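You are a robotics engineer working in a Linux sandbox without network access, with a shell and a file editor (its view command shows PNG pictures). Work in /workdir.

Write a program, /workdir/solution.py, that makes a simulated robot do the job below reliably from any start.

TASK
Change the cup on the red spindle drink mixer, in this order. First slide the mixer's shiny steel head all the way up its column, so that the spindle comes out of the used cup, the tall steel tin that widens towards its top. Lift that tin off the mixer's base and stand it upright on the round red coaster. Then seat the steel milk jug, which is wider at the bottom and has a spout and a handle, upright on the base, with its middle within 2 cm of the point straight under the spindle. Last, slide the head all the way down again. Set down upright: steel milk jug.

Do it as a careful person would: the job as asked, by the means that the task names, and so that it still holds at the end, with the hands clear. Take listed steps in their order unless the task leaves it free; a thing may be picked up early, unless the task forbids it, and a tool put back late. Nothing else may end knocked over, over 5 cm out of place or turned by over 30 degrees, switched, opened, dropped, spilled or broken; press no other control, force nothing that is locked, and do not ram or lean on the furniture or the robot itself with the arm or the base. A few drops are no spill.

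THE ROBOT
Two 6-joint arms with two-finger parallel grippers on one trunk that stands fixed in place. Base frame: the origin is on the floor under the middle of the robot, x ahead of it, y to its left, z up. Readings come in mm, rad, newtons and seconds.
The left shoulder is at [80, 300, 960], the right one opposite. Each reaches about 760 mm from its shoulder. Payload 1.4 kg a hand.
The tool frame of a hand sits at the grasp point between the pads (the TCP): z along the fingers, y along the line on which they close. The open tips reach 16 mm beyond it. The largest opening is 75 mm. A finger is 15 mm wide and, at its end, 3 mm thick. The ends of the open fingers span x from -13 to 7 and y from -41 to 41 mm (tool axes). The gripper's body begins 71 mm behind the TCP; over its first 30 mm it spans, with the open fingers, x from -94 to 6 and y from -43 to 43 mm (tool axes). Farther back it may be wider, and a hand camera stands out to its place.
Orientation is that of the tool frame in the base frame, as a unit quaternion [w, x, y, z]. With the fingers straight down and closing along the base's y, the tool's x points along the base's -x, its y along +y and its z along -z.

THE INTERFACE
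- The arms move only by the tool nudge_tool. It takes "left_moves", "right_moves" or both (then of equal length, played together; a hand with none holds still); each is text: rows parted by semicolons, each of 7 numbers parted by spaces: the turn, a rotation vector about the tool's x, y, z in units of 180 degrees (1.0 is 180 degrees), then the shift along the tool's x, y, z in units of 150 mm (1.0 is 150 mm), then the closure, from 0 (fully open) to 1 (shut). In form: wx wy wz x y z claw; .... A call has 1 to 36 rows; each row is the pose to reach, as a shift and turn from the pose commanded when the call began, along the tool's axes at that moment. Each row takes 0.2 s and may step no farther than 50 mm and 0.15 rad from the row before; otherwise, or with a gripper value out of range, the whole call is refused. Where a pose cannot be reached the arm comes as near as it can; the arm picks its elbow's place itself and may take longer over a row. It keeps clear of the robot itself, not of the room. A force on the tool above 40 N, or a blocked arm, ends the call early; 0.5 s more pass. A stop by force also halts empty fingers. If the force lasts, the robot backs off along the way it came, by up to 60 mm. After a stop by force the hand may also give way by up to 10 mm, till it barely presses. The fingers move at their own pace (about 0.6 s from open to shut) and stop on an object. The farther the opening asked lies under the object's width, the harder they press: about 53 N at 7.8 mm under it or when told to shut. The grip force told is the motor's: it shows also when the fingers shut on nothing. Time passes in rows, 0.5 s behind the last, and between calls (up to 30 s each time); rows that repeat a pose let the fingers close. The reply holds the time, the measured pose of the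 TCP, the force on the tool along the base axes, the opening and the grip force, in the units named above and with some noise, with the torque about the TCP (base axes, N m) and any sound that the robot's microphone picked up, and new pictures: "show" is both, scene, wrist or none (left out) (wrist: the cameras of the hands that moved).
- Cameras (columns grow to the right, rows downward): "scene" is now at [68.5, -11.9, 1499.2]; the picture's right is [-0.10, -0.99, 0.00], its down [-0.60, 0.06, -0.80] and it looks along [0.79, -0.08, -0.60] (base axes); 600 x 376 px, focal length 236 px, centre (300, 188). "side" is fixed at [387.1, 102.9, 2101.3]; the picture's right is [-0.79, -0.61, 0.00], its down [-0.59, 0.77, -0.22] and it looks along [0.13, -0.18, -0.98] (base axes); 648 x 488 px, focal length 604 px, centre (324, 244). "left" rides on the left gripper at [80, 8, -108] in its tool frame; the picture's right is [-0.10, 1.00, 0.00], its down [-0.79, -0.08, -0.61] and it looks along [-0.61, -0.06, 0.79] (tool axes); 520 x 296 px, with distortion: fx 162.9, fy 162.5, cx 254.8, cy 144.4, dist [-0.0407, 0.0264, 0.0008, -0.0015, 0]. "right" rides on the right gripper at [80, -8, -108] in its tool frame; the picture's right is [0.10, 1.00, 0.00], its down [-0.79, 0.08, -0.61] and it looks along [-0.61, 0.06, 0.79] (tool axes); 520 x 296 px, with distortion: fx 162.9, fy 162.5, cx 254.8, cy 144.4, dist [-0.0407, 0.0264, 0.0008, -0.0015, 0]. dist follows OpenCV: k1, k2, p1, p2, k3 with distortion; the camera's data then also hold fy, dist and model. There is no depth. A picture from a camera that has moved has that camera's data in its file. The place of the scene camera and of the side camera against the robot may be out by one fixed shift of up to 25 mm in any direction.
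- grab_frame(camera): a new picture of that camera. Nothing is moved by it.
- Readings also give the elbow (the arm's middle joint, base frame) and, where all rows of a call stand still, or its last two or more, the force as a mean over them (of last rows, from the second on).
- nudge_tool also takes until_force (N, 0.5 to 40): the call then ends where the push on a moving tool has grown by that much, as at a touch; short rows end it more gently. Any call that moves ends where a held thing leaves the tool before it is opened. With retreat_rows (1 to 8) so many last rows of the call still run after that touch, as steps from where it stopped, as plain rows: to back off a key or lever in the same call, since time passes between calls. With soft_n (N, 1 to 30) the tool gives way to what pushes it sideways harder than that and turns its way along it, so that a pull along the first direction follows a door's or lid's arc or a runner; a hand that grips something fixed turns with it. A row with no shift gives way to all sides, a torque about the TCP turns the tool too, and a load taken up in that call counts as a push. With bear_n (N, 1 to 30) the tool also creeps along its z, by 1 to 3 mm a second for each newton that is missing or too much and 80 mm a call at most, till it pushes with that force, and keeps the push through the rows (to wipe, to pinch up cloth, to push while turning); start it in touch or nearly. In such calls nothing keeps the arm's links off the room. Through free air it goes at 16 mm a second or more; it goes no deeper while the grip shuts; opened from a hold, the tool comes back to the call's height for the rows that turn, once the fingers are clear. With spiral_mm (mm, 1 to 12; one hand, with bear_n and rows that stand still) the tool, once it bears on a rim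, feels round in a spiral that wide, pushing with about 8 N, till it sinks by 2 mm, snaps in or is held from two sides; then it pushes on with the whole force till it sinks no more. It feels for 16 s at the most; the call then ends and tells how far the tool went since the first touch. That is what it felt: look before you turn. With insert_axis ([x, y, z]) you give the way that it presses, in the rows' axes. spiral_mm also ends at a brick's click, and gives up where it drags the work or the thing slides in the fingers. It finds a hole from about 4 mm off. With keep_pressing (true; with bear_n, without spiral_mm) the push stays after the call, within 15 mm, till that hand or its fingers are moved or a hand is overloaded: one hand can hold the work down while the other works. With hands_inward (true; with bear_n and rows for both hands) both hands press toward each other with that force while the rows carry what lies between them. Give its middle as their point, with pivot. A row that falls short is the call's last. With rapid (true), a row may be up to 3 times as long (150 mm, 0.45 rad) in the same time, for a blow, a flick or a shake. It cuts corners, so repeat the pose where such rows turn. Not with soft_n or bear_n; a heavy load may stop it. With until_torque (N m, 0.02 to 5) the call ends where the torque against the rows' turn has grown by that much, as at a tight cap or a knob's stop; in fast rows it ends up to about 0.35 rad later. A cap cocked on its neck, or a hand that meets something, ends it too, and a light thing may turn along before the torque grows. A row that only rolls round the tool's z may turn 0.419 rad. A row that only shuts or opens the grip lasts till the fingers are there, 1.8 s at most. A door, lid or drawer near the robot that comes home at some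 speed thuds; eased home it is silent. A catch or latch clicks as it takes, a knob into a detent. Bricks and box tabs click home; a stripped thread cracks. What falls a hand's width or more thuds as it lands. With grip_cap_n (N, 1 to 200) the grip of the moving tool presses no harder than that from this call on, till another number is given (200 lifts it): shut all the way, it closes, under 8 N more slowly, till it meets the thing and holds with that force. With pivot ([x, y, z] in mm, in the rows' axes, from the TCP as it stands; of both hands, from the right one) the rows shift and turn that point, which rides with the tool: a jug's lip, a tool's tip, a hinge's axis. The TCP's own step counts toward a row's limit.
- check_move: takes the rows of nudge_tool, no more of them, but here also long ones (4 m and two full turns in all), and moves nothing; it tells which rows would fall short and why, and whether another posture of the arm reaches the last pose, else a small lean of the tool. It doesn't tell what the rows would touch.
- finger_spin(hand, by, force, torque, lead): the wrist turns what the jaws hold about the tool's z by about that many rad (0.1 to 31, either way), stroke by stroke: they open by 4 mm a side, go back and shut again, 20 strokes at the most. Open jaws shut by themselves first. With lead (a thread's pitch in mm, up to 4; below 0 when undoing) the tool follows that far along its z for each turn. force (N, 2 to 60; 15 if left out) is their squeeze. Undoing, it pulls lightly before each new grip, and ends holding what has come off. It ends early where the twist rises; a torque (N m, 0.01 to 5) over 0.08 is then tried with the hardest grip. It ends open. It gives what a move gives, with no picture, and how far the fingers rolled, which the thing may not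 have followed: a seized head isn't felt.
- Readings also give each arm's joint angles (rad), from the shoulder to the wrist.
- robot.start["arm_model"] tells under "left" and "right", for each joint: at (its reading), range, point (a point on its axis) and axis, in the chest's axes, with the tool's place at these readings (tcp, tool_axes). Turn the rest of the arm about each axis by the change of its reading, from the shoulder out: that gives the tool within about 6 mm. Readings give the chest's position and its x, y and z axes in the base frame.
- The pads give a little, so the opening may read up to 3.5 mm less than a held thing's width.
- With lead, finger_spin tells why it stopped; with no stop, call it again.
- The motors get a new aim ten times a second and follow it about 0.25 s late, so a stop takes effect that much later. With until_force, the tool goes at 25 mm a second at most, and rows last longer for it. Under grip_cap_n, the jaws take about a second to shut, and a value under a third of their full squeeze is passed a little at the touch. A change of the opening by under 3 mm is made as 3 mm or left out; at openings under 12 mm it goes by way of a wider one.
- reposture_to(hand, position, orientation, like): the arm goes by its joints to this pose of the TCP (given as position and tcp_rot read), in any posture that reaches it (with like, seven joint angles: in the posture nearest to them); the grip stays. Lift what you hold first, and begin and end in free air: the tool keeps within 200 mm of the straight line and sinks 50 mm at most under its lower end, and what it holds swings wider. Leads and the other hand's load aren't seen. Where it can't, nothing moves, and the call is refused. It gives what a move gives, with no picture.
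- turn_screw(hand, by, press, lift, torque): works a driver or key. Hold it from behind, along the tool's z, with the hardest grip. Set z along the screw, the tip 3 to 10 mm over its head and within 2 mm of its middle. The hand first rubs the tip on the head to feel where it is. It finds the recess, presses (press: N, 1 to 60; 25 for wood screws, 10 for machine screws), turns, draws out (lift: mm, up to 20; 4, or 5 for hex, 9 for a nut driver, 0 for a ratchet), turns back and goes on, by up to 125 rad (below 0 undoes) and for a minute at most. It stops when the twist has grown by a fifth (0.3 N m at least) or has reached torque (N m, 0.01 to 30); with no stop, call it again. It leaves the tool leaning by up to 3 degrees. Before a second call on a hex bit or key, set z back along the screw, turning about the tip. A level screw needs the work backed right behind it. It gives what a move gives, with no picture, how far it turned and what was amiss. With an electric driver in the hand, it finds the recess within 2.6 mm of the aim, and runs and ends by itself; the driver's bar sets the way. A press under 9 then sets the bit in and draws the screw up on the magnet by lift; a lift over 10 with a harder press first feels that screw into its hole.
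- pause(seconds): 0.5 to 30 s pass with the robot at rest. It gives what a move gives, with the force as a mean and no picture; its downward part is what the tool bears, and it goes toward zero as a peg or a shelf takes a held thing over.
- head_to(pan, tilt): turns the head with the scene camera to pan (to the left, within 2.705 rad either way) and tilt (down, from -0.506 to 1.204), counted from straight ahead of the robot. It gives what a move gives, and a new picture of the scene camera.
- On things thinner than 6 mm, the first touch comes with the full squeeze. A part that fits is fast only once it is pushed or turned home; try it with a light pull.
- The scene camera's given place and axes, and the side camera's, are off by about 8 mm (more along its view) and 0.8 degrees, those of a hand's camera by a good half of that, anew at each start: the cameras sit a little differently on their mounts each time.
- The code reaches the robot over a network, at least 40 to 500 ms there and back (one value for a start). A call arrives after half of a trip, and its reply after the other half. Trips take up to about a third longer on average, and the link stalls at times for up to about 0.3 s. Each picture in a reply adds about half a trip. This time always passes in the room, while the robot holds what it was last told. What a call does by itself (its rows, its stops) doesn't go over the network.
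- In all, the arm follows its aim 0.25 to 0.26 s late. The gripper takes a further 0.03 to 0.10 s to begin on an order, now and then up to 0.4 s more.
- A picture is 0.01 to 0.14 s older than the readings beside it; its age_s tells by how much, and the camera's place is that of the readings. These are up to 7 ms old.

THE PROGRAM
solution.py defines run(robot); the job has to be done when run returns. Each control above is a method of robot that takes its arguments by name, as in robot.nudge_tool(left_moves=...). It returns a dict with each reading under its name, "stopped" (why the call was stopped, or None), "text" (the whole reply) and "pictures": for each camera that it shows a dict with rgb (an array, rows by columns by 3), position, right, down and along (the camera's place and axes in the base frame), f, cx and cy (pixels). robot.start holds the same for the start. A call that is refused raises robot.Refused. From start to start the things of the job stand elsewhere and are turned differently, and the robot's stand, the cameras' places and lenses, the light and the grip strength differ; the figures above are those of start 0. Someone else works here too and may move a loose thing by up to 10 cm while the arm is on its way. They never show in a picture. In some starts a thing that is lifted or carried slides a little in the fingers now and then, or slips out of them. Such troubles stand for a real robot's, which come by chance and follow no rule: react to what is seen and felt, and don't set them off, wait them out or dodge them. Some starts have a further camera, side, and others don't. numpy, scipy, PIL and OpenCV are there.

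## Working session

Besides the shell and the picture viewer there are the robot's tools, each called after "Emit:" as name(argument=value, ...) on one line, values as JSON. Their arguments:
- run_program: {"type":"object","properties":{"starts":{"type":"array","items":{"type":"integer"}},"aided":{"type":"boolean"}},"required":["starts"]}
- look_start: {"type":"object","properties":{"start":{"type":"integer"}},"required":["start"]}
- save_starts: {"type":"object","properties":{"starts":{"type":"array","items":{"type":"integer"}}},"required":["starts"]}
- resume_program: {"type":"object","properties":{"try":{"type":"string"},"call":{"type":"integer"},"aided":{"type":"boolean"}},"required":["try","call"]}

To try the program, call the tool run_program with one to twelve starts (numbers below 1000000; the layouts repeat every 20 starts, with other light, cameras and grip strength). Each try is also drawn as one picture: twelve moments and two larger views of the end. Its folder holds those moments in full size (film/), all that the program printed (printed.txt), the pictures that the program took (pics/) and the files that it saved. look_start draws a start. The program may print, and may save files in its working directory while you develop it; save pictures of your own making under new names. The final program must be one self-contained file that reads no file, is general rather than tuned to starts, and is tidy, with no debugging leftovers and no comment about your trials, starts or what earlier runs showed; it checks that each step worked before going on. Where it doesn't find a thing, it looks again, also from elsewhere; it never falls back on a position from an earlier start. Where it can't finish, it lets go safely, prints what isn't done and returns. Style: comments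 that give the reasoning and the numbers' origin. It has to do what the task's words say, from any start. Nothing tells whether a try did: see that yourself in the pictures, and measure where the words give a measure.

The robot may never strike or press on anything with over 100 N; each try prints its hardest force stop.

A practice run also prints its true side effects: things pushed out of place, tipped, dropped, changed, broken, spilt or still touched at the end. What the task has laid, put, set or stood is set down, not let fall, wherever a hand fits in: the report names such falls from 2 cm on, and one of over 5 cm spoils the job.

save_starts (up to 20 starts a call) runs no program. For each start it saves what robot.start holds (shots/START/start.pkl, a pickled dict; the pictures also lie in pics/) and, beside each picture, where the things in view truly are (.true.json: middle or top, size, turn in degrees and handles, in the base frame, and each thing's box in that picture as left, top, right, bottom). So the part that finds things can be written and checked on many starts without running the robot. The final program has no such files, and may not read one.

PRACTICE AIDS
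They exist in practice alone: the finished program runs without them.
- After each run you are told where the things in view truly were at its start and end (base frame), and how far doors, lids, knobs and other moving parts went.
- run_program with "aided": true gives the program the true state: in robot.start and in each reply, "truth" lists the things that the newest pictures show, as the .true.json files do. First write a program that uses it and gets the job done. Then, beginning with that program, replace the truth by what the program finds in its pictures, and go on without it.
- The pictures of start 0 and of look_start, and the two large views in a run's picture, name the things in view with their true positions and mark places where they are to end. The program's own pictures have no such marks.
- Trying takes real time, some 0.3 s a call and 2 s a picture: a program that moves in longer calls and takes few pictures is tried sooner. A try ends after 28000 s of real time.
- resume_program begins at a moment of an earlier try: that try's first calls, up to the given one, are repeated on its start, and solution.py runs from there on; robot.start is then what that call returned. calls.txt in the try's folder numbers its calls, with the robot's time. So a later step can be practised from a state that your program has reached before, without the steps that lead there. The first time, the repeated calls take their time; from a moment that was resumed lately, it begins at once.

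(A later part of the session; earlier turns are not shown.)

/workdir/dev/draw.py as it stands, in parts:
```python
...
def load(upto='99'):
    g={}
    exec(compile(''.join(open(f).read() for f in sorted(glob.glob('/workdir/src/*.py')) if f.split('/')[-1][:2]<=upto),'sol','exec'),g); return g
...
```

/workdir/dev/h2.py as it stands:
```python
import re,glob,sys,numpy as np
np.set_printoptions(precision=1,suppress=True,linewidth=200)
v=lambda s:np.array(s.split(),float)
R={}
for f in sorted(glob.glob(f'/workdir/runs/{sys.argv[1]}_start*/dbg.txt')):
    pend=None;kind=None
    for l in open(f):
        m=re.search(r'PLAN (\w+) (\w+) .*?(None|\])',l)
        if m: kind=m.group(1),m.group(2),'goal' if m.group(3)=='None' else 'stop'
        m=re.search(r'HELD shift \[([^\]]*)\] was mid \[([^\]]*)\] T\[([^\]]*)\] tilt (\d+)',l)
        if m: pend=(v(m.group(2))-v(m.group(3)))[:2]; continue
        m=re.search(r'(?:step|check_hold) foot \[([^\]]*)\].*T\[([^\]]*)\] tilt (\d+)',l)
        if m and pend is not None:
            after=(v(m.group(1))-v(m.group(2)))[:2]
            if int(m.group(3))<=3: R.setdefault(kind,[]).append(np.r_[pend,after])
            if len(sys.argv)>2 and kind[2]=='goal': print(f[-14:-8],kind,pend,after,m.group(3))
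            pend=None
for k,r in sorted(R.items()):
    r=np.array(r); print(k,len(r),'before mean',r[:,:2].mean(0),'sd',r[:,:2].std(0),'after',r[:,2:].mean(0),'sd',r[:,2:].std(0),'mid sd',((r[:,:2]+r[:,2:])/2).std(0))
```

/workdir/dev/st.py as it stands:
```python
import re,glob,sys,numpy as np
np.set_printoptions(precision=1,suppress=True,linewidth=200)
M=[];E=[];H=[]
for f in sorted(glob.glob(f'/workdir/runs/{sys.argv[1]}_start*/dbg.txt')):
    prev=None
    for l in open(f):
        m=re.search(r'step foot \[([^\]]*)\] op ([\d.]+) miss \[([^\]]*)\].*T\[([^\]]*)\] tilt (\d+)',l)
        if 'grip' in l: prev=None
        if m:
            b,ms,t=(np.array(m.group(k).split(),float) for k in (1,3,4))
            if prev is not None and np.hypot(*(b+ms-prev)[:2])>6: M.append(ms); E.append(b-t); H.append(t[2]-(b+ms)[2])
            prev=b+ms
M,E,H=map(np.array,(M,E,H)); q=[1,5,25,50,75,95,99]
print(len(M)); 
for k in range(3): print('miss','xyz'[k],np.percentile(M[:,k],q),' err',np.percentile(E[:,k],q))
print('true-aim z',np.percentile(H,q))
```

```bash
cd /workdir; cat src/60_plan.py
```

```text
class Grasp:
    """A hold on a vessel. Offset and axes give the tool against its foot while the hand points straight ahead.

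    Each kind tells the jaws' OPENING on the way to it, the least and most
    that they read while it HOLDS, and the RISKS of its pitches: how readily
    each lets go. Its entry and exit are ways back and up from the hold.
    """

    # The shut hand, as faces (normal in tool axes with y unsigned, distance): the tips,
    # under side and top, the fingers' slanting backs and sides, and the body's sides.
    FACES = np.array([(0, 0, 1, 16), (1, 0, 0, 7), (-1, 0, 0, 94),
                      (-0.73, 0, 0.68, 20), (0, 0.96, 0.29, 7.5), (0, 1, 0, 35)])

    def __init__(self, arm, vessel, pitch):
        self.arm, self.vessel, self.pitch = arm, vessel, pitch
        self.risk = self.RISKS[pitch]
        self.cost = 900 * (self.risk - 1)  # like all costs, in mm of way
        self.axes = attitude(0, pitch)
        self.handle = None

    def pose(self, foot, yaw, back=0.0, up=0.0):
        turned = spin(yaw)
        return foot + turned @ (self.offset + np.array([-back, 0, up])), turned @ self.axes

    def foot(self):
        """Where the vessel's foot is by the hand's pose, and the hand's yaw."""
        place, axes = self.arm.pose()
        turned = axes @ self.axes.T
        return place - turned @ self.offset, bearing(turned[:, 0])

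    def handle_cost(self, handle):
        """For the vessel's handle at an angle from the hand's yaw."""
        return np.zeros(np.shape(handle))

    def settling(self, opening):
        """By how much the opening may change as the vessel is lifted."""
        return 1.0

    def hanging(self, hangs):
        """The foot's shift and the vessel's axes for each hang: a shift, a lean aside and ahead, and a yaw."""
        lean = turn(np.radians(hangs[:, 3:] * (1, 1, 0)))
        return self.offset + hangs[:, :3] - lean @ self.offset, lean @ spin(hangs[:, 5])

    def placed(self, hangs):
        """For each hang: the vessel's foot and axes on the bench, by the hand's pose."""
        shift, axes = self.hanging(hangs)
        place, tool = self.arm.pose()
        turned = tool @ self.axes.T
        return place + (shift - self.offset) @ turned.T, turned @ axes

    def holding(self, hang):
        """This grasp as it is with the vessel hanging so; its height then goes by the foot's low edge."""
        (shift,), (axes,) = self.hanging(hang[None])
        held = copy.copy(self)
        held.offset = self.offset - shift + self.vessel.foot * flat(axes[:, 2]) * UP
        held.handle = hang[5] if self.vessel is JUG else None
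        return held

    def aim(self, goal, yaw):
        """Where the foot is to stand: the jug's two middles go to either side of the spindle."""
        return goal - (0 * heading(yaw) if self.handle is None else Jug.MIDDLE / 2 * heading(yaw + self.handle))

    def parts(self, back=0.0, up=0.0):
        """The hand's low parts as balls against the vessel's foot: its camera, stalk and fingers."""
        balls = [((80, 8 * self.arm.side, -108), 26), ((40, 0, -120), 26)]
        for y in (-self.HOLDS[0] / 2, self.HOLDS[0] / 2):
            balls += [((-15, y, -55), 30), ((-5, y, 0), 15)]
        return [(self.offset + np.array([-back, 0, up]) + self.axes @ c - r * UP, r) for c, r in balls]

    def spindle_cost(self, bench, feet, yaws, opening):
        """Grows as the hand nears the raised spindle. The faces overstate the fingers by about 5 mm,
        and the soft arm gives way to a brush of 12 more."""
        place, axes = self.pose(feet, yaws)
        points, radii = bench.overhead()
        near = flat(place - points[0]) < 200
        local = (points - place[near, None]) @ axes[near]
        local[..., 1] = np.abs(local[..., 1]) - opening / 2
        outside = (local @ self.FACES[:, :3].T - self.FACES[:, 3]).max(-1)
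        between = np.minimum(-local[..., 1], local[..., 2] + 65)  # the room between the fingers ends at the body
        gap = np.full(len(feet), np.inf)
        gap[near] = (np.maximum(outside, between) - radii).min(-1)
        return np.where(gap > -17, np.maximum(6 - gap, 0) ** 2 / 10, np.inf)


class Pinch(Grasp):
    """On the tin's rim, since the tin is too wide for the jaws where the hand can get at it.

    The fingers point along the wall, on its left (side 1) or right (-1), one inside and one outside.
    """

    OPENING = 28.0
    HOLDS = 1, 18  # flat pads on the round wall read 2 to 14 mm; empty, under 1
    RISKS = {45: 1.0, 35: 1.05, 30: 1.1, 25: 1.3, 20: 2.0, 17: 4.0}  # shallow ones reach farther, but hold less wall
    SETTLES = 4, 2.5, 4, 2, 5, 0  # the spread of its hang

    def __init__(self, arm, side, pitch):
        super().__init__(arm, TIN, pitch)
        self.cost += 60 * (side != arm.side)
        # A flat finger can lie along as much of the round wall as bulges by 4.6 mm; the steeper, the deeper it gets.
        slope = np.tan(np.radians(pitch))
        depth = min(np.sqrt(8 * 4.6 * TIN.rim) * slope, 26)
        self.axes = turn([-side * np.arctan2(TIN.rim - TIN.foot, TIN.height), 0, 0]) @ self.axes
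        # The pads press on a triangle of wall. Its middle, a third of the way back from the tip,
        # has to lie where the wall runs along the fingers, or they squeeze the tin away.
        tip = np.array([depth / slope / 3, side * (TIN.radius(TIN.height - depth / 2) - 4), TIN.height - depth])
        self.offset = tip - self.axes @ np.array([5.0, 0.0, 16.0])
        self.entry, self.exit = (22, depth + 10), (22, depth + 12)

    def settling(self, opening):
        """The tin turns a little between the pads, till the wall lies flattest."""
        return 0.4 * opening


class Clasp(Grasp):
    """Round the jug's neck, which is 4 mm narrower than the open jaws. It hangs upright so."""

    OPENING = Arm.WIDEST
    HOLDS = 62, 74
    RISKS = {20: 1.0, 30: 1.05, 12: 1.1}
    SETTLES = 4, 1.5, 4, 1.5, 2, 8
    DEPTH = 19.0

    def __init__(self, arm, pitch):
        super().__init__(arm, JUG, pitch)
        # The pads' lower edge, 7 mm under the TCP, crosses the jug's widest line 20 mm behind the tips.
        self.offset = np.array([2.0, 0, JUG.height - self.DEPTH + 7])
        # The fingers come along themselves, as a brush then only nudges the jug between them;
        # they leave upwards, where it is narrower.
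        self.entry, self.exit = 58 * self.axes[::2, 2] * (1, -1), (4, self.DEPTH + 8)

    def handle_cost(self, handle):
        """The handle has to point along the fingers, either way, or it meets their tips."""
        apart = np.abs(wrap(2 * np.asarray(handle, float)) / 2)
        return np.where(apart <= 42, apart ** 2 / 10 + 500 * (apart > 35), np.inf)


def grasps(arm, vessel):
    if vessel is JUG:
        return [Clasp(arm, pitch) for pitch in Clasp.RISKS]
    return [Pinch(arm, side, pitch) for side in (1, -1) for pitch in Pinch.RISKS]


class Ways:
    """Where a grasp can take its vessel: a lattice of places on the counter and yaws of the hand.

    The vessel is carried low, so that it stays upright if it slips: each
    state has the least lift that clears what stands there, and lift costs.
    """

    STEP = 15
    YAWS = np.arange(-60, 61, 10)
    MARGIN = 18  # the arm's lag, and the doubt in where things stand
    HOVER = 10  # half the fingers' depth: after a slip it still stands between them

    def __init__(self, grasp, bench, spare):
        self.grasp, self.bench = grasp, bench
        vessel, relief, seat = grasp.vessel, bench.relief(without=grasp.vessel), bench.place[MIXER]
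        xs, ys = (np.arange(low + (at - low) % self.STEP, high, self.STEP)
                  for low, high, at in ((380, 790, seat[0]), (-450, 460, seat[1])))
        self.shape = len(xs), len(ys), len(self.YAWS)
        states = grid(xs, ys, self.YAWS)
        self.feet, self.yaws = states * (1, 1, 0) + COUNTER * UP, states[:, 2]
        turned = spin(self.yaws)

        def needed(parts, margin=self.MARGIN):
            tops = [relief.highest(self.feet + turned @ low, r + margin) for low, r in parts]
            return np.max([np.where(top > 0, top - low[2], -np.inf) for top, (low, _) in zip(tops, parts)], 0)

        parts = [(z * UP, max(vessel.radius(z), vessel.radius(z + 45))) for z in (0, 45, 90)]
        if grasp.handle is not None:
            parts.append((63 * heading(grasp.handle) + 30 * UP, 12))
        hand, body = needed(grasp.parts()), needed(parts)
        under = flat(self.feet - seat) < vessel.reach + Head.AGITATOR + self.MARGIN + 1.5 * self.STEP
        # Under the spindle nothing can be lifted over. So that a vessel which stands close
        # to the column can be drawn away from it, the margin gives way there, at a cost.
        cost = np.zeros(len(states))
        for margin in (6, -6, -18):
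            tight = under & (body > BASE_HEIGHT)
            body, cost = np.where(tight, needed(parts, margin), body), cost + 20 * tight
        self.lift = np.maximum(np.maximum(hand, body), 0) + self.HOVER
        lifted = self.feet + self.lift[:, None] * UP
        # 10 mm more leave room for the command, which leads by the load.
        slack = grasp.arm.slack(*grasp.pose(lifted + 10 * UP, self.yaws)) - spare
        low = self.lift <= BASE_HEIGHT + self.HOVER
        self.open = (slack > 0) & (low | ~under)
        self.firm = bench.firm(vessel, self.feet[::len(self.YAWS)]).repeat(len(self.YAWS))
        self.firm &= low & relief.on_counter(self.feet, vessel.foot + 5)
        on_base = self.firm & bench.over_base(self.feet) & (cost == 0)
        # Where it could fall far or on an edge, a good hold counts the more.
        cost += 1 + (self.lift - self.HOVER - on_base * BASE_HEIGHT) / 5 * grasp.risk ** 3
        cost += grasp.spindle_cost(bench, lifted, self.yaws, np.mean(grasp.HOLDS))
        cost += relief.highest(self.feet, vessel.reach + 2 * self.MARGIN) > self.lift
        cost += 60 * ~relief.on_counter(self.feet, vessel.foot + 5)
        self.open &= np.isfinite(cost)
        cost *= grasp.risk

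        # At an end of the way the hand has to come and go. A cramped place is a last resort.
        cramped, barred = (needed(grasp.parts() + grasp.parts(60, 30), margin) > -5 for margin in (self.MARGIN, 8))
        self.awkward = 0.1 * (self.yaws - bearing(self.feet - grasp.arm.shoulder)) ** 2 + 5000 * cramped
        self.awkward += 30 * np.clip(15 - slack, 0, 15)  # the vessel may come to stand that far from its aim
        self.hand_fits = self.open & ~barred
        clear = (body < 0) & (relief.highest(self.feet, vessel.foot + 2 * self.MARGIN) == 0)  # the foot may swing out
        self.may_stand = self.hand_fits & (clear | on_base) & relief.on_counter(self.feet, vessel.foot + 15)

        index = np.arange(len(states)).reshape(self.shape)
        padded = np.pad(np.where(self.open.reshape(self.shape), index, -1), 1, constant_values=-1)
        starts, ends, costs = [], [], []
        for step in grid(*[(-1, 0, 1)] * 3).astype(int):
            end = padded[tuple(slice(1 + s, 1 + s + n) for s, n in zip(step, self.shape))].ravel()
            start = np.flatnonzero(self.open & (end >= 0) & step.any())
            starts.append(start)
            ends.append(end[start])
            costs.append(np.linalg.norm(step * (self.STEP, self.STEP, 10)) * (cost[start] + cost[end[start]]) / 2)
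        self.edges = [np.concatenate(part) for part in (costs, starts, ends)]

    def ends(self, places):
        """The states in which the hand can come and go at a place (or one for each yaw), and what that costs."""
        yaws = self.YAWS.astype(float)
        places = np.broadcast_to(places, (len(yaws), 3))
        states = np.argmin(flat(self.feet - places[:, None]), 1) + np.arange(len(yaws))
        cost = self.awkward[states] + 50 * self.grasp.spindle_cost(self.bench, places, yaws, self.grasp.OPENING)
        fits = self.hand_fits[states] & np.isfinite(cost)
        return states[fits], cost[fits]

    def nearest(self, place, yaw, among=True, within=2 * STEP):
        """The open state next to a pose, or None if that is too far away."""
        off = np.where(self.open & among, np.hypot(flat(self.feet - place), self.yaws - yaw), np.inf)
        return np.argmin(off) if off.min() < within else None

    def costs(self, starts, before=0.0):
        """The least cost to each state from any of the starts, with what was spent before them; and the state it comes from."""
        n = len(self.feet)  # one more node, from which all starts are reached
        entries = np.broadcast_to(before + 1, len(starts)), np.full(len(starts), n), starts
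        costs, *nodes = map(np.concatenate, zip(self.edges, entries))
        costs, previous = dijkstra(coo_matrix((costs, nodes), shape=(n + 1, n + 1)), indices=n, return_predecessors=True)
        return costs[:n], previous

    def path(self, start, end):
        """From one (foot, yaw) to over another, with its corners rounded."""
        first, last = self.nearest(*start), self.nearest(*end)
        if first is None or last is None:
            raise Trouble("an end of the way is out of reach")
        states, previous = [last], self.costs([first])[1]
        while states[0] != first:
            if previous[states[0]] < 0:
                raise Trouble("the way is barred")
            states.insert(0, previous[states[0]])
        states = [first, *states[1:-1], last]
        way = np.column_stack([self.feet[states], self.yaws[states]])
        way[[0, -1]] = np.r_[start], np.r_[end]
        way[1:-1] = (way[:-2] + 2 * way[1:-1] + way[2:]) / 4
        # It rises a step early, and sinks as soon as the margin allows.
        lifts = np.pad(self.lift[states], 1, mode="edge")
        way[:, 2] = COUNTER + np.max([lifts[:-2] - BASE_HEIGHT, lifts[1:-1], lifts[2:]], 0)
        return [(state[:3], state[3]) for state in way]


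class Plan:
    """The best next carry of a vessel: a grasp, the hand's yaw at both ends, and a stop.

    Where no arm can do it well in one, the vessel is stood at a stop or two and taken anew; stop is None if
    this carry ends at the goal. Aside, the jug goes to a stop as far back as may be, out of the tin's way.
    An arm that is ready before the vessel is preferred.
    """

    STOP = 1500  # the cost of one more grasp
    BACK = 30  # this far before the spindle, the jug's handle still clears the back of the counter

    def __init__(self, arms, bench, vessel, aside=False, ready=None):
        self.arms, self.bench, self.vessel, self.aside, self.ready = arms, bench, vessel, aside, ready
        self.place, self.goal = bench.place[vessel], bench.place[GOALS[vessel]]
        self.cost, self.grasp = np.inf, None
        # An arm's error shrinks as it straightens, so where need be it is asked for more than it seems to have.
        for self.spare in (6, -6, -18):
            starts, onward = self.rough()
            for guess, *start in sorted(starts, key=lambda start: start[0]):
                if guess <= self.cost + 300:
                    self.work_out(*start, onward)
            if self.grasp is not None:
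                return

    def stop_cost(self, ways, rest, aside):
        """For each state: what it costs to stand the vessel there, with the rest of its way."""
        forward = np.maximum(self.goal[0] - self.BACK - ways.feet[:, 0], 0)
        return np.where(ways.may_stand, ways.awkward + rest + aside * 60 * forward, np.inf)

    def rough(self):
        """With the handle taking no room: the starts, each with a guess at its cost, and what
        the rest costs from a stop at each place, for each direction of the handle."""
        bench = self.bench.supposing(TIN, self.bench.place[COASTER]) if self.aside else self.bench
        choices = [Ways(grasp, bench, self.spare) for arm in self.arms for grasp in grasps(arm, self.vessel)]
        handles, yaws = np.arange(0, 360, 10), len(Ways.YAWS)
        onward = np.full((len(choices[0].feet) // yaws, len(handles)), np.inf)
        for aside in (False, self.aside):  # in one carry, then in two
            rest, starts = onward.min(1).repeat(yaws), []
            for ways in choices:
                grasp, after = ways.grasp, self.stop_cost(ways, rest, aside)
                if not aside:
                    ends, cost = ways.ends(self.goal)
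                    after[ends] = cost
                ends = np.flatnonzero(np.isfinite(after))
                to_go = ways.costs(ends, after[ends])[0] + grasp.cost
                cost = self.stop_cost(ways, to_go + self.STOP, False).reshape(-1, yaws, 1)
                onward = np.minimum(onward, (cost + grasp.handle_cost(handles - Ways.YAWS[:, None])).min(1))
                for start, first in zip(*ways.ends(self.place)):
                    first += grasp.handle_cost(bench.yaw[self.vessel] - ways.yaws[start])
                    first += self.STOP / 3 * (self.ready not in (None, grasp.arm))
                    if np.isfinite(first):
                        starts.append((first + to_go[start], first + grasp.cost, ways, ways.yaws[start]))
        return starts, onward

    def work_out(self, first, ways, yaw, onward):
        """Take up the best carry from one start, if it is better than that so far."""
        grasp, handle = ways.grasp, wrap(self.bench.yaw[self.vessel] - yaw)
        if self.vessel is JUG:
            ways = Ways(grasp.holding(np.r_[np.zeros(5), handle]), self.bench, self.spare)
        start = ways.nearest(self.place, yaw)
        if start is None or not ways.hand_fits[start]:
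            return
        spent = ways.costs([start], first)[0]
        turned = np.round((handle + ways.yaws) / 10).astype(int) % onward.shape[1]
        after = self.stop_cost(ways, onward[np.arange(len(spent)) // len(Ways.YAWS), turned], self.aside)
        ends, cost = ways.ends(ways.grasp.aim(self.goal, Ways.YAWS))
        if not self.aside:
            after[ends] = cost
        end = np.argmin(spent + after)
        if spent[end] + after[end] < self.cost:
            self.cost, self.spent = spent[end] + after[end], spent[end]
            self.grasp, self.yaw, self.end_yaw = grasp, yaw, ways.yaws[end]
            self.stop = self.bench.grounded(self.vessel, ways.feet[end]) if self.aside or end not in ends else None


def plan_carry(arms, bench, vessel):
    """The next carry towards a vessel's goal. The jug is set back first where
    that lowers the tin's way by more than it costs: lifted over it, a slip would tip the tin."""
    plan, jug = Plan(arms, bench, vessel), bench.place[JUG]
    if vessel is TIN and not bench.over_base(jug) and bench.from_seat(jug)[0] < -Plan.BACK - 10:
        aside = Plan(arms, bench, JUG, aside=True)
        if aside.grasp is not None:
            cleared = bench.supposing(JUG, aside.stop, aside.end_yaw - aside.yaw)
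            # Most of that carry lies on the jug's own way, so as a rule only its grasp counts.
            if max(aside.spent, Plan.STOP / 2) + Plan(arms, cleared, TIN).cost < plan.cost:
                return aside
    return plan
```

```bash
cd /workdir; ls runs/028_start49 | head -30; cat runs/028_start49/printed.txt | tail -20
```

```text
calls.txt
dbg.txt
ev.pkl
film
film.png
log.pkl
pics
printed.txt
solution.py
Trouble: the tin has slid in the fingers.
Trouble: the tin has slid in the fingers.
Trouble: the tin has slid in the fingers.
Trouble: the tin has slid in the fingers.
Not done: stand the tin on the coaster; seat the jug under the spindle; slide the head down.
```

```bash
cd /workdir; python3 dev/st.py 028 | tail -15; python3 dev/h2.py 028 | tail -50 | cut -c1-170
```

```text
595
miss x [-5.7 -2.1 -0.8 -0.1  0.6  2.   3. ]  err [-9.5 -6.7 -2.6  0.6  3.1  9.3 11.3]
miss y [-3.3 -2.1 -0.7 -0.1  0.5  1.3  2.6]  err [-6.6 -5.6 -1.2  1.   3.4  7.2 10.4]
miss z [-9.4 -3.7 -1.2 -0.4  0.5  2.8  7.5]  err [-2.7 -1.9 -0.5  0.8  1.9  5.8 20.8]
true-aim z [-11.1  -7.   -2.    0.    1.    3.    5. ]
('jug', 'left', 'stop') 3 before mean [-1.3 -0.5] sd [2.6 1.2] after [-1.7 -0.3] sd [1.6 0.6] mid sd [2.1 0.9]
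('jug', 'right', 'goal') 11 before mean [ 0.4 -0.7] sd [2.9 2.6] after [-0. -0.] sd [1.6 2.7] mid sd [2.1 2.5]
('jug', 'right', 'stop') 3 before mean [0.4 1. ] sd [4.8 2.7] after [-1.5 -0.1] sd [2.6 3.9] mid sd [3.7 3.3]
('tin', 'left', 'goal') 7 before mean [-1.7  2.4] sd [2.5 2.7] after [-0.1  1.9] sd [2.2 2.7] mid sd [2.3 2.6]
('tin', 'right', 'goal') 2 before mean [-1.8  0.8] sd [1.4 2.3] after [0.8 4.1] sd [1.3 1.3] mid sd [1.4 1.8]
('tin', 'right', 'stop') 5 before mean [ 2.5 -1.2] sd [1.1 1.3] after [ 3.3 -0.7] sd [1.3 2.4] mid sd [1.  1.8]
```

```bash
cd /workdir; cat > dev/q1.py <<'E'
import pickle,sys,numpy as np
np.set_printoptions(precision=1,suppress=True,linewidth=200)
L=pickle.load(open('runs/%s/log.pkl'%sys.argv[1],'rb'))
h=sys.argv[2]; name=sys.argv[3]
for k in range(int(sys.argv[4])-1,int(sys.argv[5])):
    r=L[k]
    if h+'_position' not in r: continue
    t=[t for t in r.get('truth') or [] if name in t['name']]
    t=t[0] if t else {}
    print(k+1,'%.1f'%r['time_s'],np.array(r[h+'_position']),'op',r[h+'_opening'],'F',r[h+'_gripper_force'],np.array(r[h+'_contact_force']),t.get('centre'),t.get('tilt'),t.get('foot_top_z'),(r.get('stopped') or '')[:40], r.get('sound') or '')
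E
python3 dev/q1.py 028_start49 left tin 139 143; python3 dev/q1.py 028_start49 left tin 165 172; python3 dev/q1.py 028_start49 right tin 78 85;  python3 dev/q1.py 028_start49 right tin 110 116
```

```text
139 361.0 [ 577.6 -138.1 1049.9] op 28.5 F 0.1 [-5.4  4.9 -1.9] [567.0, -169.0, 965.0] 0 [900.0, 1030.0]  
140 362.7 [ 578.1 -138.7 1049.7] op 7.4 F 51.4 [-6.9  4.6  1.2] [565.0, -168.0, 966.0] 2 [899.0, 1033.0]  
141 364.7 [ 581.4 -139.5 1068.7] op 2.2 F 51.4 [ 2.5 -2.1  0.2] [567.0, -168.0, 971.0] 6 [900.0, 1041.0]  
142 366.8 [ 558.2 -147.3 1069.9] op 1.9 F 52.3 [ 6.9 -5.1 -1.1] [542.0, -169.0, 970.0] 9 [897.0, 1044.0]  
143 368.1 [ 556.1 -145.6 1067.1] op 1.9 F 51.8 [ 7.8 -6.2  1.5] [542.0, -169.0, 969.0] 8 [896.0, 1041.0]  
165 418.0 [ 545.6 -137.3 1042.9] op 28.2 F 0.0 [ 0.2 -0.1 -0.5] [534.0, -165.0, 965.0] 0 [900.0, 1030.0]  
166 419.9 [ 545.9 -137.9 1044.1] op 7.8 F 52.3 [-3.6  4.6 -0.7] [533.0, -163.0, 966.0] 2 [899.0, 1033.0]  
167 421.8 [ 547.2 -137.2 1053.2] op 7.8 F 52.3 [ 0.4 -2.6  0. ] [534.0, -161.0, 974.0] 1 [907.0, 1040.0]  
168 421.8 [ 547.2 -137.2 1053.2] op 7.8 F 52.3 [ 0.4 -2.6  0. ] [534.0, -161.0, 974.0] 1 [907.0, 1040.0]  
169 424.6 [ 533.9 -123.4 1048.8] op 7.8 F 51.8 [ 5.  -5.8  0.5] [520.0, -148.0, 969.0] 1 [903.0, 1036.0]  
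170 426.1 [ 532.4 -111.2 1069.1] op 1.9 F 52.0 [ 7.6 -7.2  3.1] [526.0, -140.0, 967.0] 3 [898.0, 1035.0]  
171 427.8 [ 533.  -110.2 1064.6] op 1.9 F 51.6 [-2.9  2.7 -2.1] [526.0, -141.0, 966.0] 1 [900.0, 1032.0]  
172 429.1 [ 535.5 -112.9 1064.9] op 1.9 F 52.4 [-4.9  4.9 -2.8] [527.0, -142.0, 966.0] 2 [899.0, 1033.0]  
78 235.4 [ 665.  -280.3 1056.9] op 28.2 F 0.1 [-4.9  1.  -1.3] [670.0, -240.0, 985.0] 0 [920.0, 1050.0]  
79 237.0 [ 666.  -280.1 1058. ] op 7.4 F 52.3 [-1.9 -0.1  0.6] [667.0, -241.0, 986.0] 2 [919.0, 1053.0]  
80 238.9 [ 666.5 -280.9 1071.4] op 7.4 F 51.6 [-5.9  0.  -4.6] [667.0, -242.0, 998.0] 2 [932.0, 1065.0]  
81 238.9 [ 666.5 -280.9 1071.4] op 7.4 F 51.6 [-5.9  0.  -4.6] [667.0, -242.0, 998.0] 2 [932.0, 1065.0]  
82 241.7 [ 650.1 -273.5 1068. ] op 7.4 F 52.0 [ 7.5 -0.6  1.1] [652.0, -237.0, 995.0] 2 [928.0, 1062.0]  
83 243.6 [ 634.  -262.3 1068.4] op 6.2 F 52.4 [7.3 0.8 1.4] [644.0, -227.0, 995.0] 5 [925.0, 1064.0]  
84 245.3 [ 628.  -263.2 1067.2] op 6.2 F 51.9 [5.7 0.6 1.7] [639.0, -228.0, 994.0] 4 [925.0, 1063.0]  
85 246.6 [ 626.4 -262.5 1062. ] op 6.2 F 51.9 [6.7 0.2 1.2] [638.0, -227.0, 988.0] 5 [919.0, 1058.0]  
110 299.8 [ 603.1 -177.  1061.5] op 6.5 F 52.0 [11.4  1.7  3. ] [622.0, -217.0, 996.0] 2 [929.0, 1062.0]  
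111 301.5 [ 587.6 -167.8 1062. ] op 6.5 F 51.9 [7.8 1.4 1.5] [607.0, -208.0, 997.0] 2 [929.0, 1064.0]  
112 303.2 [ 572.2 -155.8 1061.2] op 6.5 F 51.8 [6.7 0.  1.9] [591.0, -197.0, 996.0] 2 [929.0, 1064.0]  
113 304.9 [ 558.2 -140.6 1064.3] op 4.0 F 51.5 [5.6 1.1 1. ] [584.0, -178.0, 994.0] 6 [923.0, 1064.0]  
114 306.5 [ 542.9 -140.1 1060.4] op 4.0 F 52.6 [5.  1.6 0.7] [568.0, -178.0, 990.0] 5 [920.0, 1059.0]  
115 308.0 [ 526.7 -140.5 1061.8] op 3.1 F 52.6 [ 1.2 -0.9 -0.4] [556.0, -176.0, 991.0] 9 [917.0, 1065.0]  
116 309.3 [ 526.  -140.3 1056.1] op 3.1 F 51.5 [5.5 0.7 1.2] [555.0, -175.0, 985.0] 9 [911.0, 1058.0]  
```

```bash
cd /workdir; cat src/40_arm.py
```

```text
class Trouble(Exception):
    """A step did not work; the text says what was seen or felt."""


class Link:
    """The robot's controls, and the newest readings that came back."""

    def __init__(self, robot):
        self.robot = robot
        self.readings = dict(robot.start)

    def call(self, control, **arguments):
        try:
            reply = getattr(self.robot, control)(**arguments)
        except self.robot.Refused as refusal:
            raise Trouble(f"{control} was refused: {refusal}") from None
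        self.readings.update(reply)
        return reply

    def picture(self, camera):
        return self.robot.grab_frame(camera=camera)["pictures"][camera]


class Chain:
    """Kinematics of one arm, in the poses that its readings give."""

    JOINTS = [0, 1, 3, 4, 5, 6]  # the third reading belongs to no joint
    STIFFNESS = np.array([80, 80, 80, 10, 10, 10]) * 1000.0  # N mm/rad, from lag against load
    FRICTION = np.array([3, 11, 7, 4, 4, 4]) / 1000  # rad, by which each trails its command

    def __init__(self, model, chest):
        self.rest = np.array(model["at"])[self.JOINTS]
        self.low, self.high = np.array(model["range"])[self.JOINTS].T
        self.points = np.array(model["point"])[self.JOINTS] + chest
        self.axes = unit(np.array(model["axis"])[self.JOINTS])
        self.tcp = np.array(model["tcp"]) + chest
        self.tool = Rotation.from_matrix(np.array(model["tool_axes"]).T).as_matrix()

    def forward(self, q):
        """Place and axes of the tool, and the Jacobian (shift above turn)."""
        rot, shift, points, axes = np.eye(3), np.zeros(3), [], []
        for point, axis, joint in zip(self.points, self.axes, turn(self.axes * (q - self.rest)[:, None])):
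            points.append(rot @ point + shift)
            axes.append(rot @ axis)
            shift = shift + rot @ (point - joint @ point)
            rot = rot @ joint
        tcp = rot @ self.tcp + shift
        return tcp, rot @ self.tool, np.vstack([np.cross(axes, tcp - points).T, np.transpose(axes)])

    def inverse(self, place, axes, q):
        """Joint angles near q for a pose, and by how many mm they miss it."""
        weights = np.array([1, 1, 1, 200, 200, 200])  # a turn counts as at a lever of 200 mm
        for _ in range(40):
            tcp, tool, jacobian = self.forward(q)
            miss = np.r_[place - tcp, turn_between(tool, axes)] * weights
            if np.linalg.norm(miss) < 0.1:
                break
            jacobian = jacobian * weights[:, None]
            step = np.linalg.solve(jacobian.T @ jacobian + 100 * np.eye(6), jacobian.T @ miss)
            q = np.clip(q + step * min(1, 0.3 / (np.abs(step).max() + 1e-9)), self.low, self.high)
        return q, float(np.linalg.norm(miss))

    def leading(self, place, axes, force, q):
        """The command under which the soft joints rest at this pose and give this force."""
        if not np.any(force):
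            return place, axes
        q, _ = self.inverse(place, axes, q)
        tcp, tool, jacobian = self.forward(q)
        ahead, turned, _ = self.forward(q + jacobian[:3].T @ force / self.STIFFNESS)
        return place + ahead - tcp, turned @ tool.T @ axes


class Arm:
    """One arm. It takes and gives poses as the bench has them: the readings, set right by its camera.

    The readings are out by up to 6 degrees, taken as a bend at the wrist,
    and by a shift. Both change with the posture, so each look renews them.
    """

    WRIST = np.array([-44.0, 0.0, -240.0])  # the wrist's pitch joint in tool axes
    STRETCH = 516.0  # upper arm and forearm
    WIDEST = 75.0
    CRUISE = 1110.0  # at this height the fingers pass 40 mm over the tin on the base

    def __init__(self, link, name):
        self.link, self.name = link, name
        self.side = 1 if name == "left" else -1
        self.chain = Chain(link.readings["arm_model"][name], np.array(link.readings["chest position"]))
        self.shoulder = self.chain.points[0]
        self.parking = np.array([300.0, 380 * self.side, self.CRUISE])
        self.bend, self.shift, self.mounts = np.zeros(3), np.zeros(3), []
        self.sighted = False
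        self.command = self.read()
        self.trim = np.zeros(6)
        self.going = np.zeros(6)  # the way that each joint last turned
        self.claw = 0.0
        self.load = 0.0

    def reading(self, what):
        return self.link.readings[f"{self.name}_{what}"]

    def joints(self):
        return np.array(self.reading("joint angles"))[Chain.JOINTS]

    def read(self):
        w, *xyz = self.reading("tcp_rot")
        return np.array(self.reading("position"), float), Rotation.from_quat([*xyz, w]).as_matrix()

    def swing(self, wrist):
        """The arm's own axes: the base's, turned with the shoulder."""
        return spin(bearing(wrist - self.shoulder))

    def bent(self, place, axes, sign):
        wrist = place + axes @ self.WRIST
        axes = turn(sign * self.swing(wrist) @ self.bend) @ axes
        return wrist - axes @ self.WRIST, axes

    def pose(self):
        place, axes = self.bent(*self.read(), 1)
        return place - self.shift, axes

    def as_read(self, place, axes):
        return self.bent(place + self.shift, axes, -1)

    def extension(self, place, axes):
        """For poses as read: from the shoulder's joint to the wrist's, and the wrist's turn aside and down (degrees).

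        The lengths and the forearm's crank of 14 degrees are those of the arm model.
        """
        knuckle = place + axes @ np.array([-44.0, 0.0, -166.0]) - self.shoulder
        across = unit(np.cross(UP, knuckle))
        aside = (axes[..., 2] * across).sum(-1, keepdims=True)
        link = unit(axes[..., 2] - aside * across)
        wrist = knuckle - 74 * link - 20 * np.cross(across, UP) - 41 * UP
        down = np.arctan2((np.cross(wrist, link) * across).sum(-1), (wrist * link).sum(-1))
        down -= np.arccos(np.minimum(np.linalg.norm(wrist, axis=-1) / self.STRETCH, 1))
        return wrist, np.degrees(np.arcsin(aside[..., 0])), np.degrees(down) - 14

    def slack(self, place, axes):
        """For poses (any number): the mm of reach to spare, or -inf where the wrist is near an end of its range."""
        wrist, aside, down = self.extension(*self.as_read(place, axes))
        return np.where((np.abs(aside) < 40) & (down < 78), self.STRETCH - np.linalg.norm(wrist, axis=-1), -np.inf)

    def reaches(self, place, axes):
        return self.slack(place, axes) > 12

    def play(self, commands):
        """One call through these commanded poses."""
        place, axes = self.command
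        rows = []
        for p, a in commands:
            # A row out of reach would end the call and leave the commanded pose unknown.
            wrist = self.extension(p, a)[0]
            p = p - max(np.linalg.norm(wrist) - self.STRETCH + 3, 0) * unit(wrist)
            rows.append(np.r_[axes.T @ turn_between(axes, a) / np.pi, axes.T @ (p - place) / 150, self.claw])
        text = ";".join(" ".join(f"{v:.5f}" for v in row) for row in rows)
        before = self.joints()
        reply = self.link.call("nudge_tool", **{f"{self.name}_moves": text})
        turned = self.joints() - before
        self.command, self.going = (p, a), np.where(np.abs(turned) > 0.0015, np.sign(turned), self.going)
        if reply["stopped"] or "out of reach" in reply["text"]:
            self.command, self.trim = self.read(), np.zeros(6)
            raise Trouble(f"the {self.name} arm was stopped: {reply['stopped'] or 'out of reach'}")

    def aim(self, place, axes):
        """The command for a pose, allowing for the load and the lag last seen."""
        place, axes = self.chain.leading(*self.as_read(place, axes), self.load * UP, self.joints())
        return place + self.trim[:3], turn(self.trim[3:]) @ axes

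    def glide(self, commands, speed, start=None):
        """Straight on from command to command at a speed in mm/s, then a row at rest; start is a row before them."""
        rows, (p0, a0) = ([start], start) if start else ([], self.command)
        for p1, a1 in commands:
            w = turn_between(a0, a1)
            # A row takes 0.2 s; turns go at 1 rad for each 300 mm.
            n = int(max(np.linalg.norm(p1 - p0), 300 * np.linalg.norm(w)) / (0.2 * speed)) + 1
            rows += [(p0 + f * (p1 - p0), turn(f * w) @ a0) for f in np.arange(1, n + 1) / n]
            p0, a0 = p1, a1
        rows.append((p0, a0))
        for k in range(0, len(rows), 36):
            self.play(rows[k:k + 36])

    def miss(self, place, axes):
        """The shift and turn from the hand to a pose."""
        now = self.pose()
        return np.r_[place - now[0], turn_between(now[1], axes)]

    def inch(self, place, axes):
        """A short step that keeps to its line: a joint that has to turn back is first led across its friction."""
        jacobian = self.chain.forward(self.joints())[2]
        change = np.linalg.lstsq(jacobian, self.miss(place, axes), rcond=None)[0]
        going = np.where(np.abs(change) > 0.004, np.sign(change), self.going)
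        across = jacobian @ (Chain.FRICTION * (going - self.going))
        self.trim = self.trim + across
        self.glide([self.aim(place, axes)], 40, (self.command[0] + across[:3], turn(across[3:]) @ self.command[1]))
        miss, self.going = self.miss(place, axes), going
        self.trim = self.trim + 0.7 * miss  # the rest is chance
        if np.linalg.norm(miss[:3]) > 20 or np.linalg.norm(self.trim[:3]) > 50:
            raise Trouble(f"the {self.name} hand is held up")

    def move(self, *poses, speed=160, within=None):
        """Go through poses; with within (mm), take up the joints' lag at the last."""
        self.glide([self.aim(*pose) for pose in poses], speed)
        if within is None:
            return
        for tries_left in range(4, -1, -1):
            miss = self.miss(*poses[-1])
            off = np.linalg.norm(miss[:3])
            # Friction leaves the hand up to 25 mm off; what a few trims don't mend is an obstacle.
            if off > within + (8, 12, 16, 24, 32)[tries_left]:
                raise Trouble(f"the {self.name} hand is held up {off:.0f} mm from its aim")
            if not tries_left or (off < within and np.linalg.norm(miss[3:]) < 0.02):
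                return
            limit = np.array([25, 25, 25, 0.1, 0.1, 0.1])
            self.trim = np.clip(self.trim + miss, -limit, limit)
            self.glide([self.aim(*poses[-1])], 60)

    def travel(self, *poses, **options):
        """A long move; the lag of the last one says nothing about it."""
        self.trim = np.zeros(6)
        self.move(*poses, **options)

    def park(self):
        """Beside the trunk, out of the head's view."""
        self.spread(self.WIDEST)
        self.travel((self.parking, attitude(20 * self.side, 55)))

    def face(self, place, yaw):
        """A look at a place from before and above, as near as shows the mixer's whole base."""
        # Where the wrist can't turn so far aside, the look is taken more along the arm.
        for back, yaw in grid(range(170, 330, 10), np.linspace(yaw, bearing(place - self.shoulder), 5)):
            pose = (place - back * heading(yaw)) * (1, 1, 0) + self.CRUISE * UP, attitude(yaw, 50)
            if self.reaches(*pose):
                break
        self.spread(self.WIDEST)
        self.travel(pose)
        return self.look()

    def relax(self):
        """Command the pose that the hand has, so that it presses on nothing."""
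        self.load, self.trim = 0.0, np.zeros(6)
        self.glide([self.read()], 100)

    def spread(self, opening):
        """The fingers go to this opening with the next move."""
        self.claw = max(1 - opening / self.WIDEST, 0)

    def grip(self, opening):
        """Open or shut at rest; gives the opening that results."""
        self.spread(opening)
        try:
            self.play([self.command] * 4)
        except Trouble:
            # A thing that settles between the pads can be taken for one that has left them.
            self.play([self.command] * 4)
        return self.reading("opening")

    def look(self, holding=None):
        """A picture from the hand. The room's plumb and level edges in it tell the hand's bend.

        Holding gives points round a held thing, in tool axes, whose edges must not count in that.
        """
        view = View(self.link.picture(self.name))
        place, axes = self.read()
        if self.claw == 0:
            # The camera sits up to 15 mm from its given place; the fingers in its picture tell where.
            mount, score = search(lambda x, blur: FINGERS.fit(view, place - x @ axes.T, axes, blur),
                                  grid(span(12, 2), span(10, 2), span(16, 2)), (1, 1, 1), blur=1, starts=3)
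            if score > 0.4:  # they score about 0.7
                self.mounts.append(mount)
        if self.mounts:
            view.eye = view.eye + axes @ np.median(self.mounts, 0)
        # The hand hides part of its own picture: two wedge fingers and the body behind them.
        gap = self.reading("opening") / 2
        parts = [grid((-94, 8), (-55, 55), (-130, -60))]
        for side in (-1, 1):
            parts.append(np.vstack([grid((-13, 7), (side * gap, side * (gap + 3)), (16,)),
                                    grid((-88, 7), (side * gap, side * (gap + 28)), (-60,))]))
        view = view.without(*[place + part @ axes.T for part in parts])
        room = view if holding is None else view.without(place + holding @ axes.T)
        wrist = place + axes @ self.WRIST
        swing = self.swing(wrist)
        found = room.room_turn(-(self.bend + np.radians(grid(*[span(6, 2)] * 3))) @ swing.T)
        if found is not None and np.linalg.norm(found) < np.radians(12):
            self.bend = -swing.T @ found
        bend = turn(swing @ self.bend)
        view.eye, view.axes = wrist + bend @ (view.eye - wrist) - self.shift, view.axes @ bend.T
        return view

    def correct(self, view, shift):
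        """Things showed this far from where the bench has them: that is the arm's own error."""
        self.shift, self.sighted = self.shift + shift, True
        view.eye = view.eye - shift

    def hulls(self):
        """Points round the shut hand, its camera's stalk, the wrist and the forearm."""
        place, axes = self.pose()
        cube, body = grid(*[(-45, 45)] * 3), grid((-94, 10), (-45, 45), (-71, -130))
        fingers = np.vstack([grid((-13, 7), (-8, 8), (16,)), body])
        stalk = grid((0, 100), 8 * self.side + np.array([-12, 12]), (-100, -130))
        wrist = np.vstack([body, self.WRIST + cube])
        forearm = np.vstack([place + axes @ self.WRIST + cube, self.reading("elbow") + cube])
        return [place + part @ axes.T for part in (fingers, stalk, wrist)] + [forearm]
```

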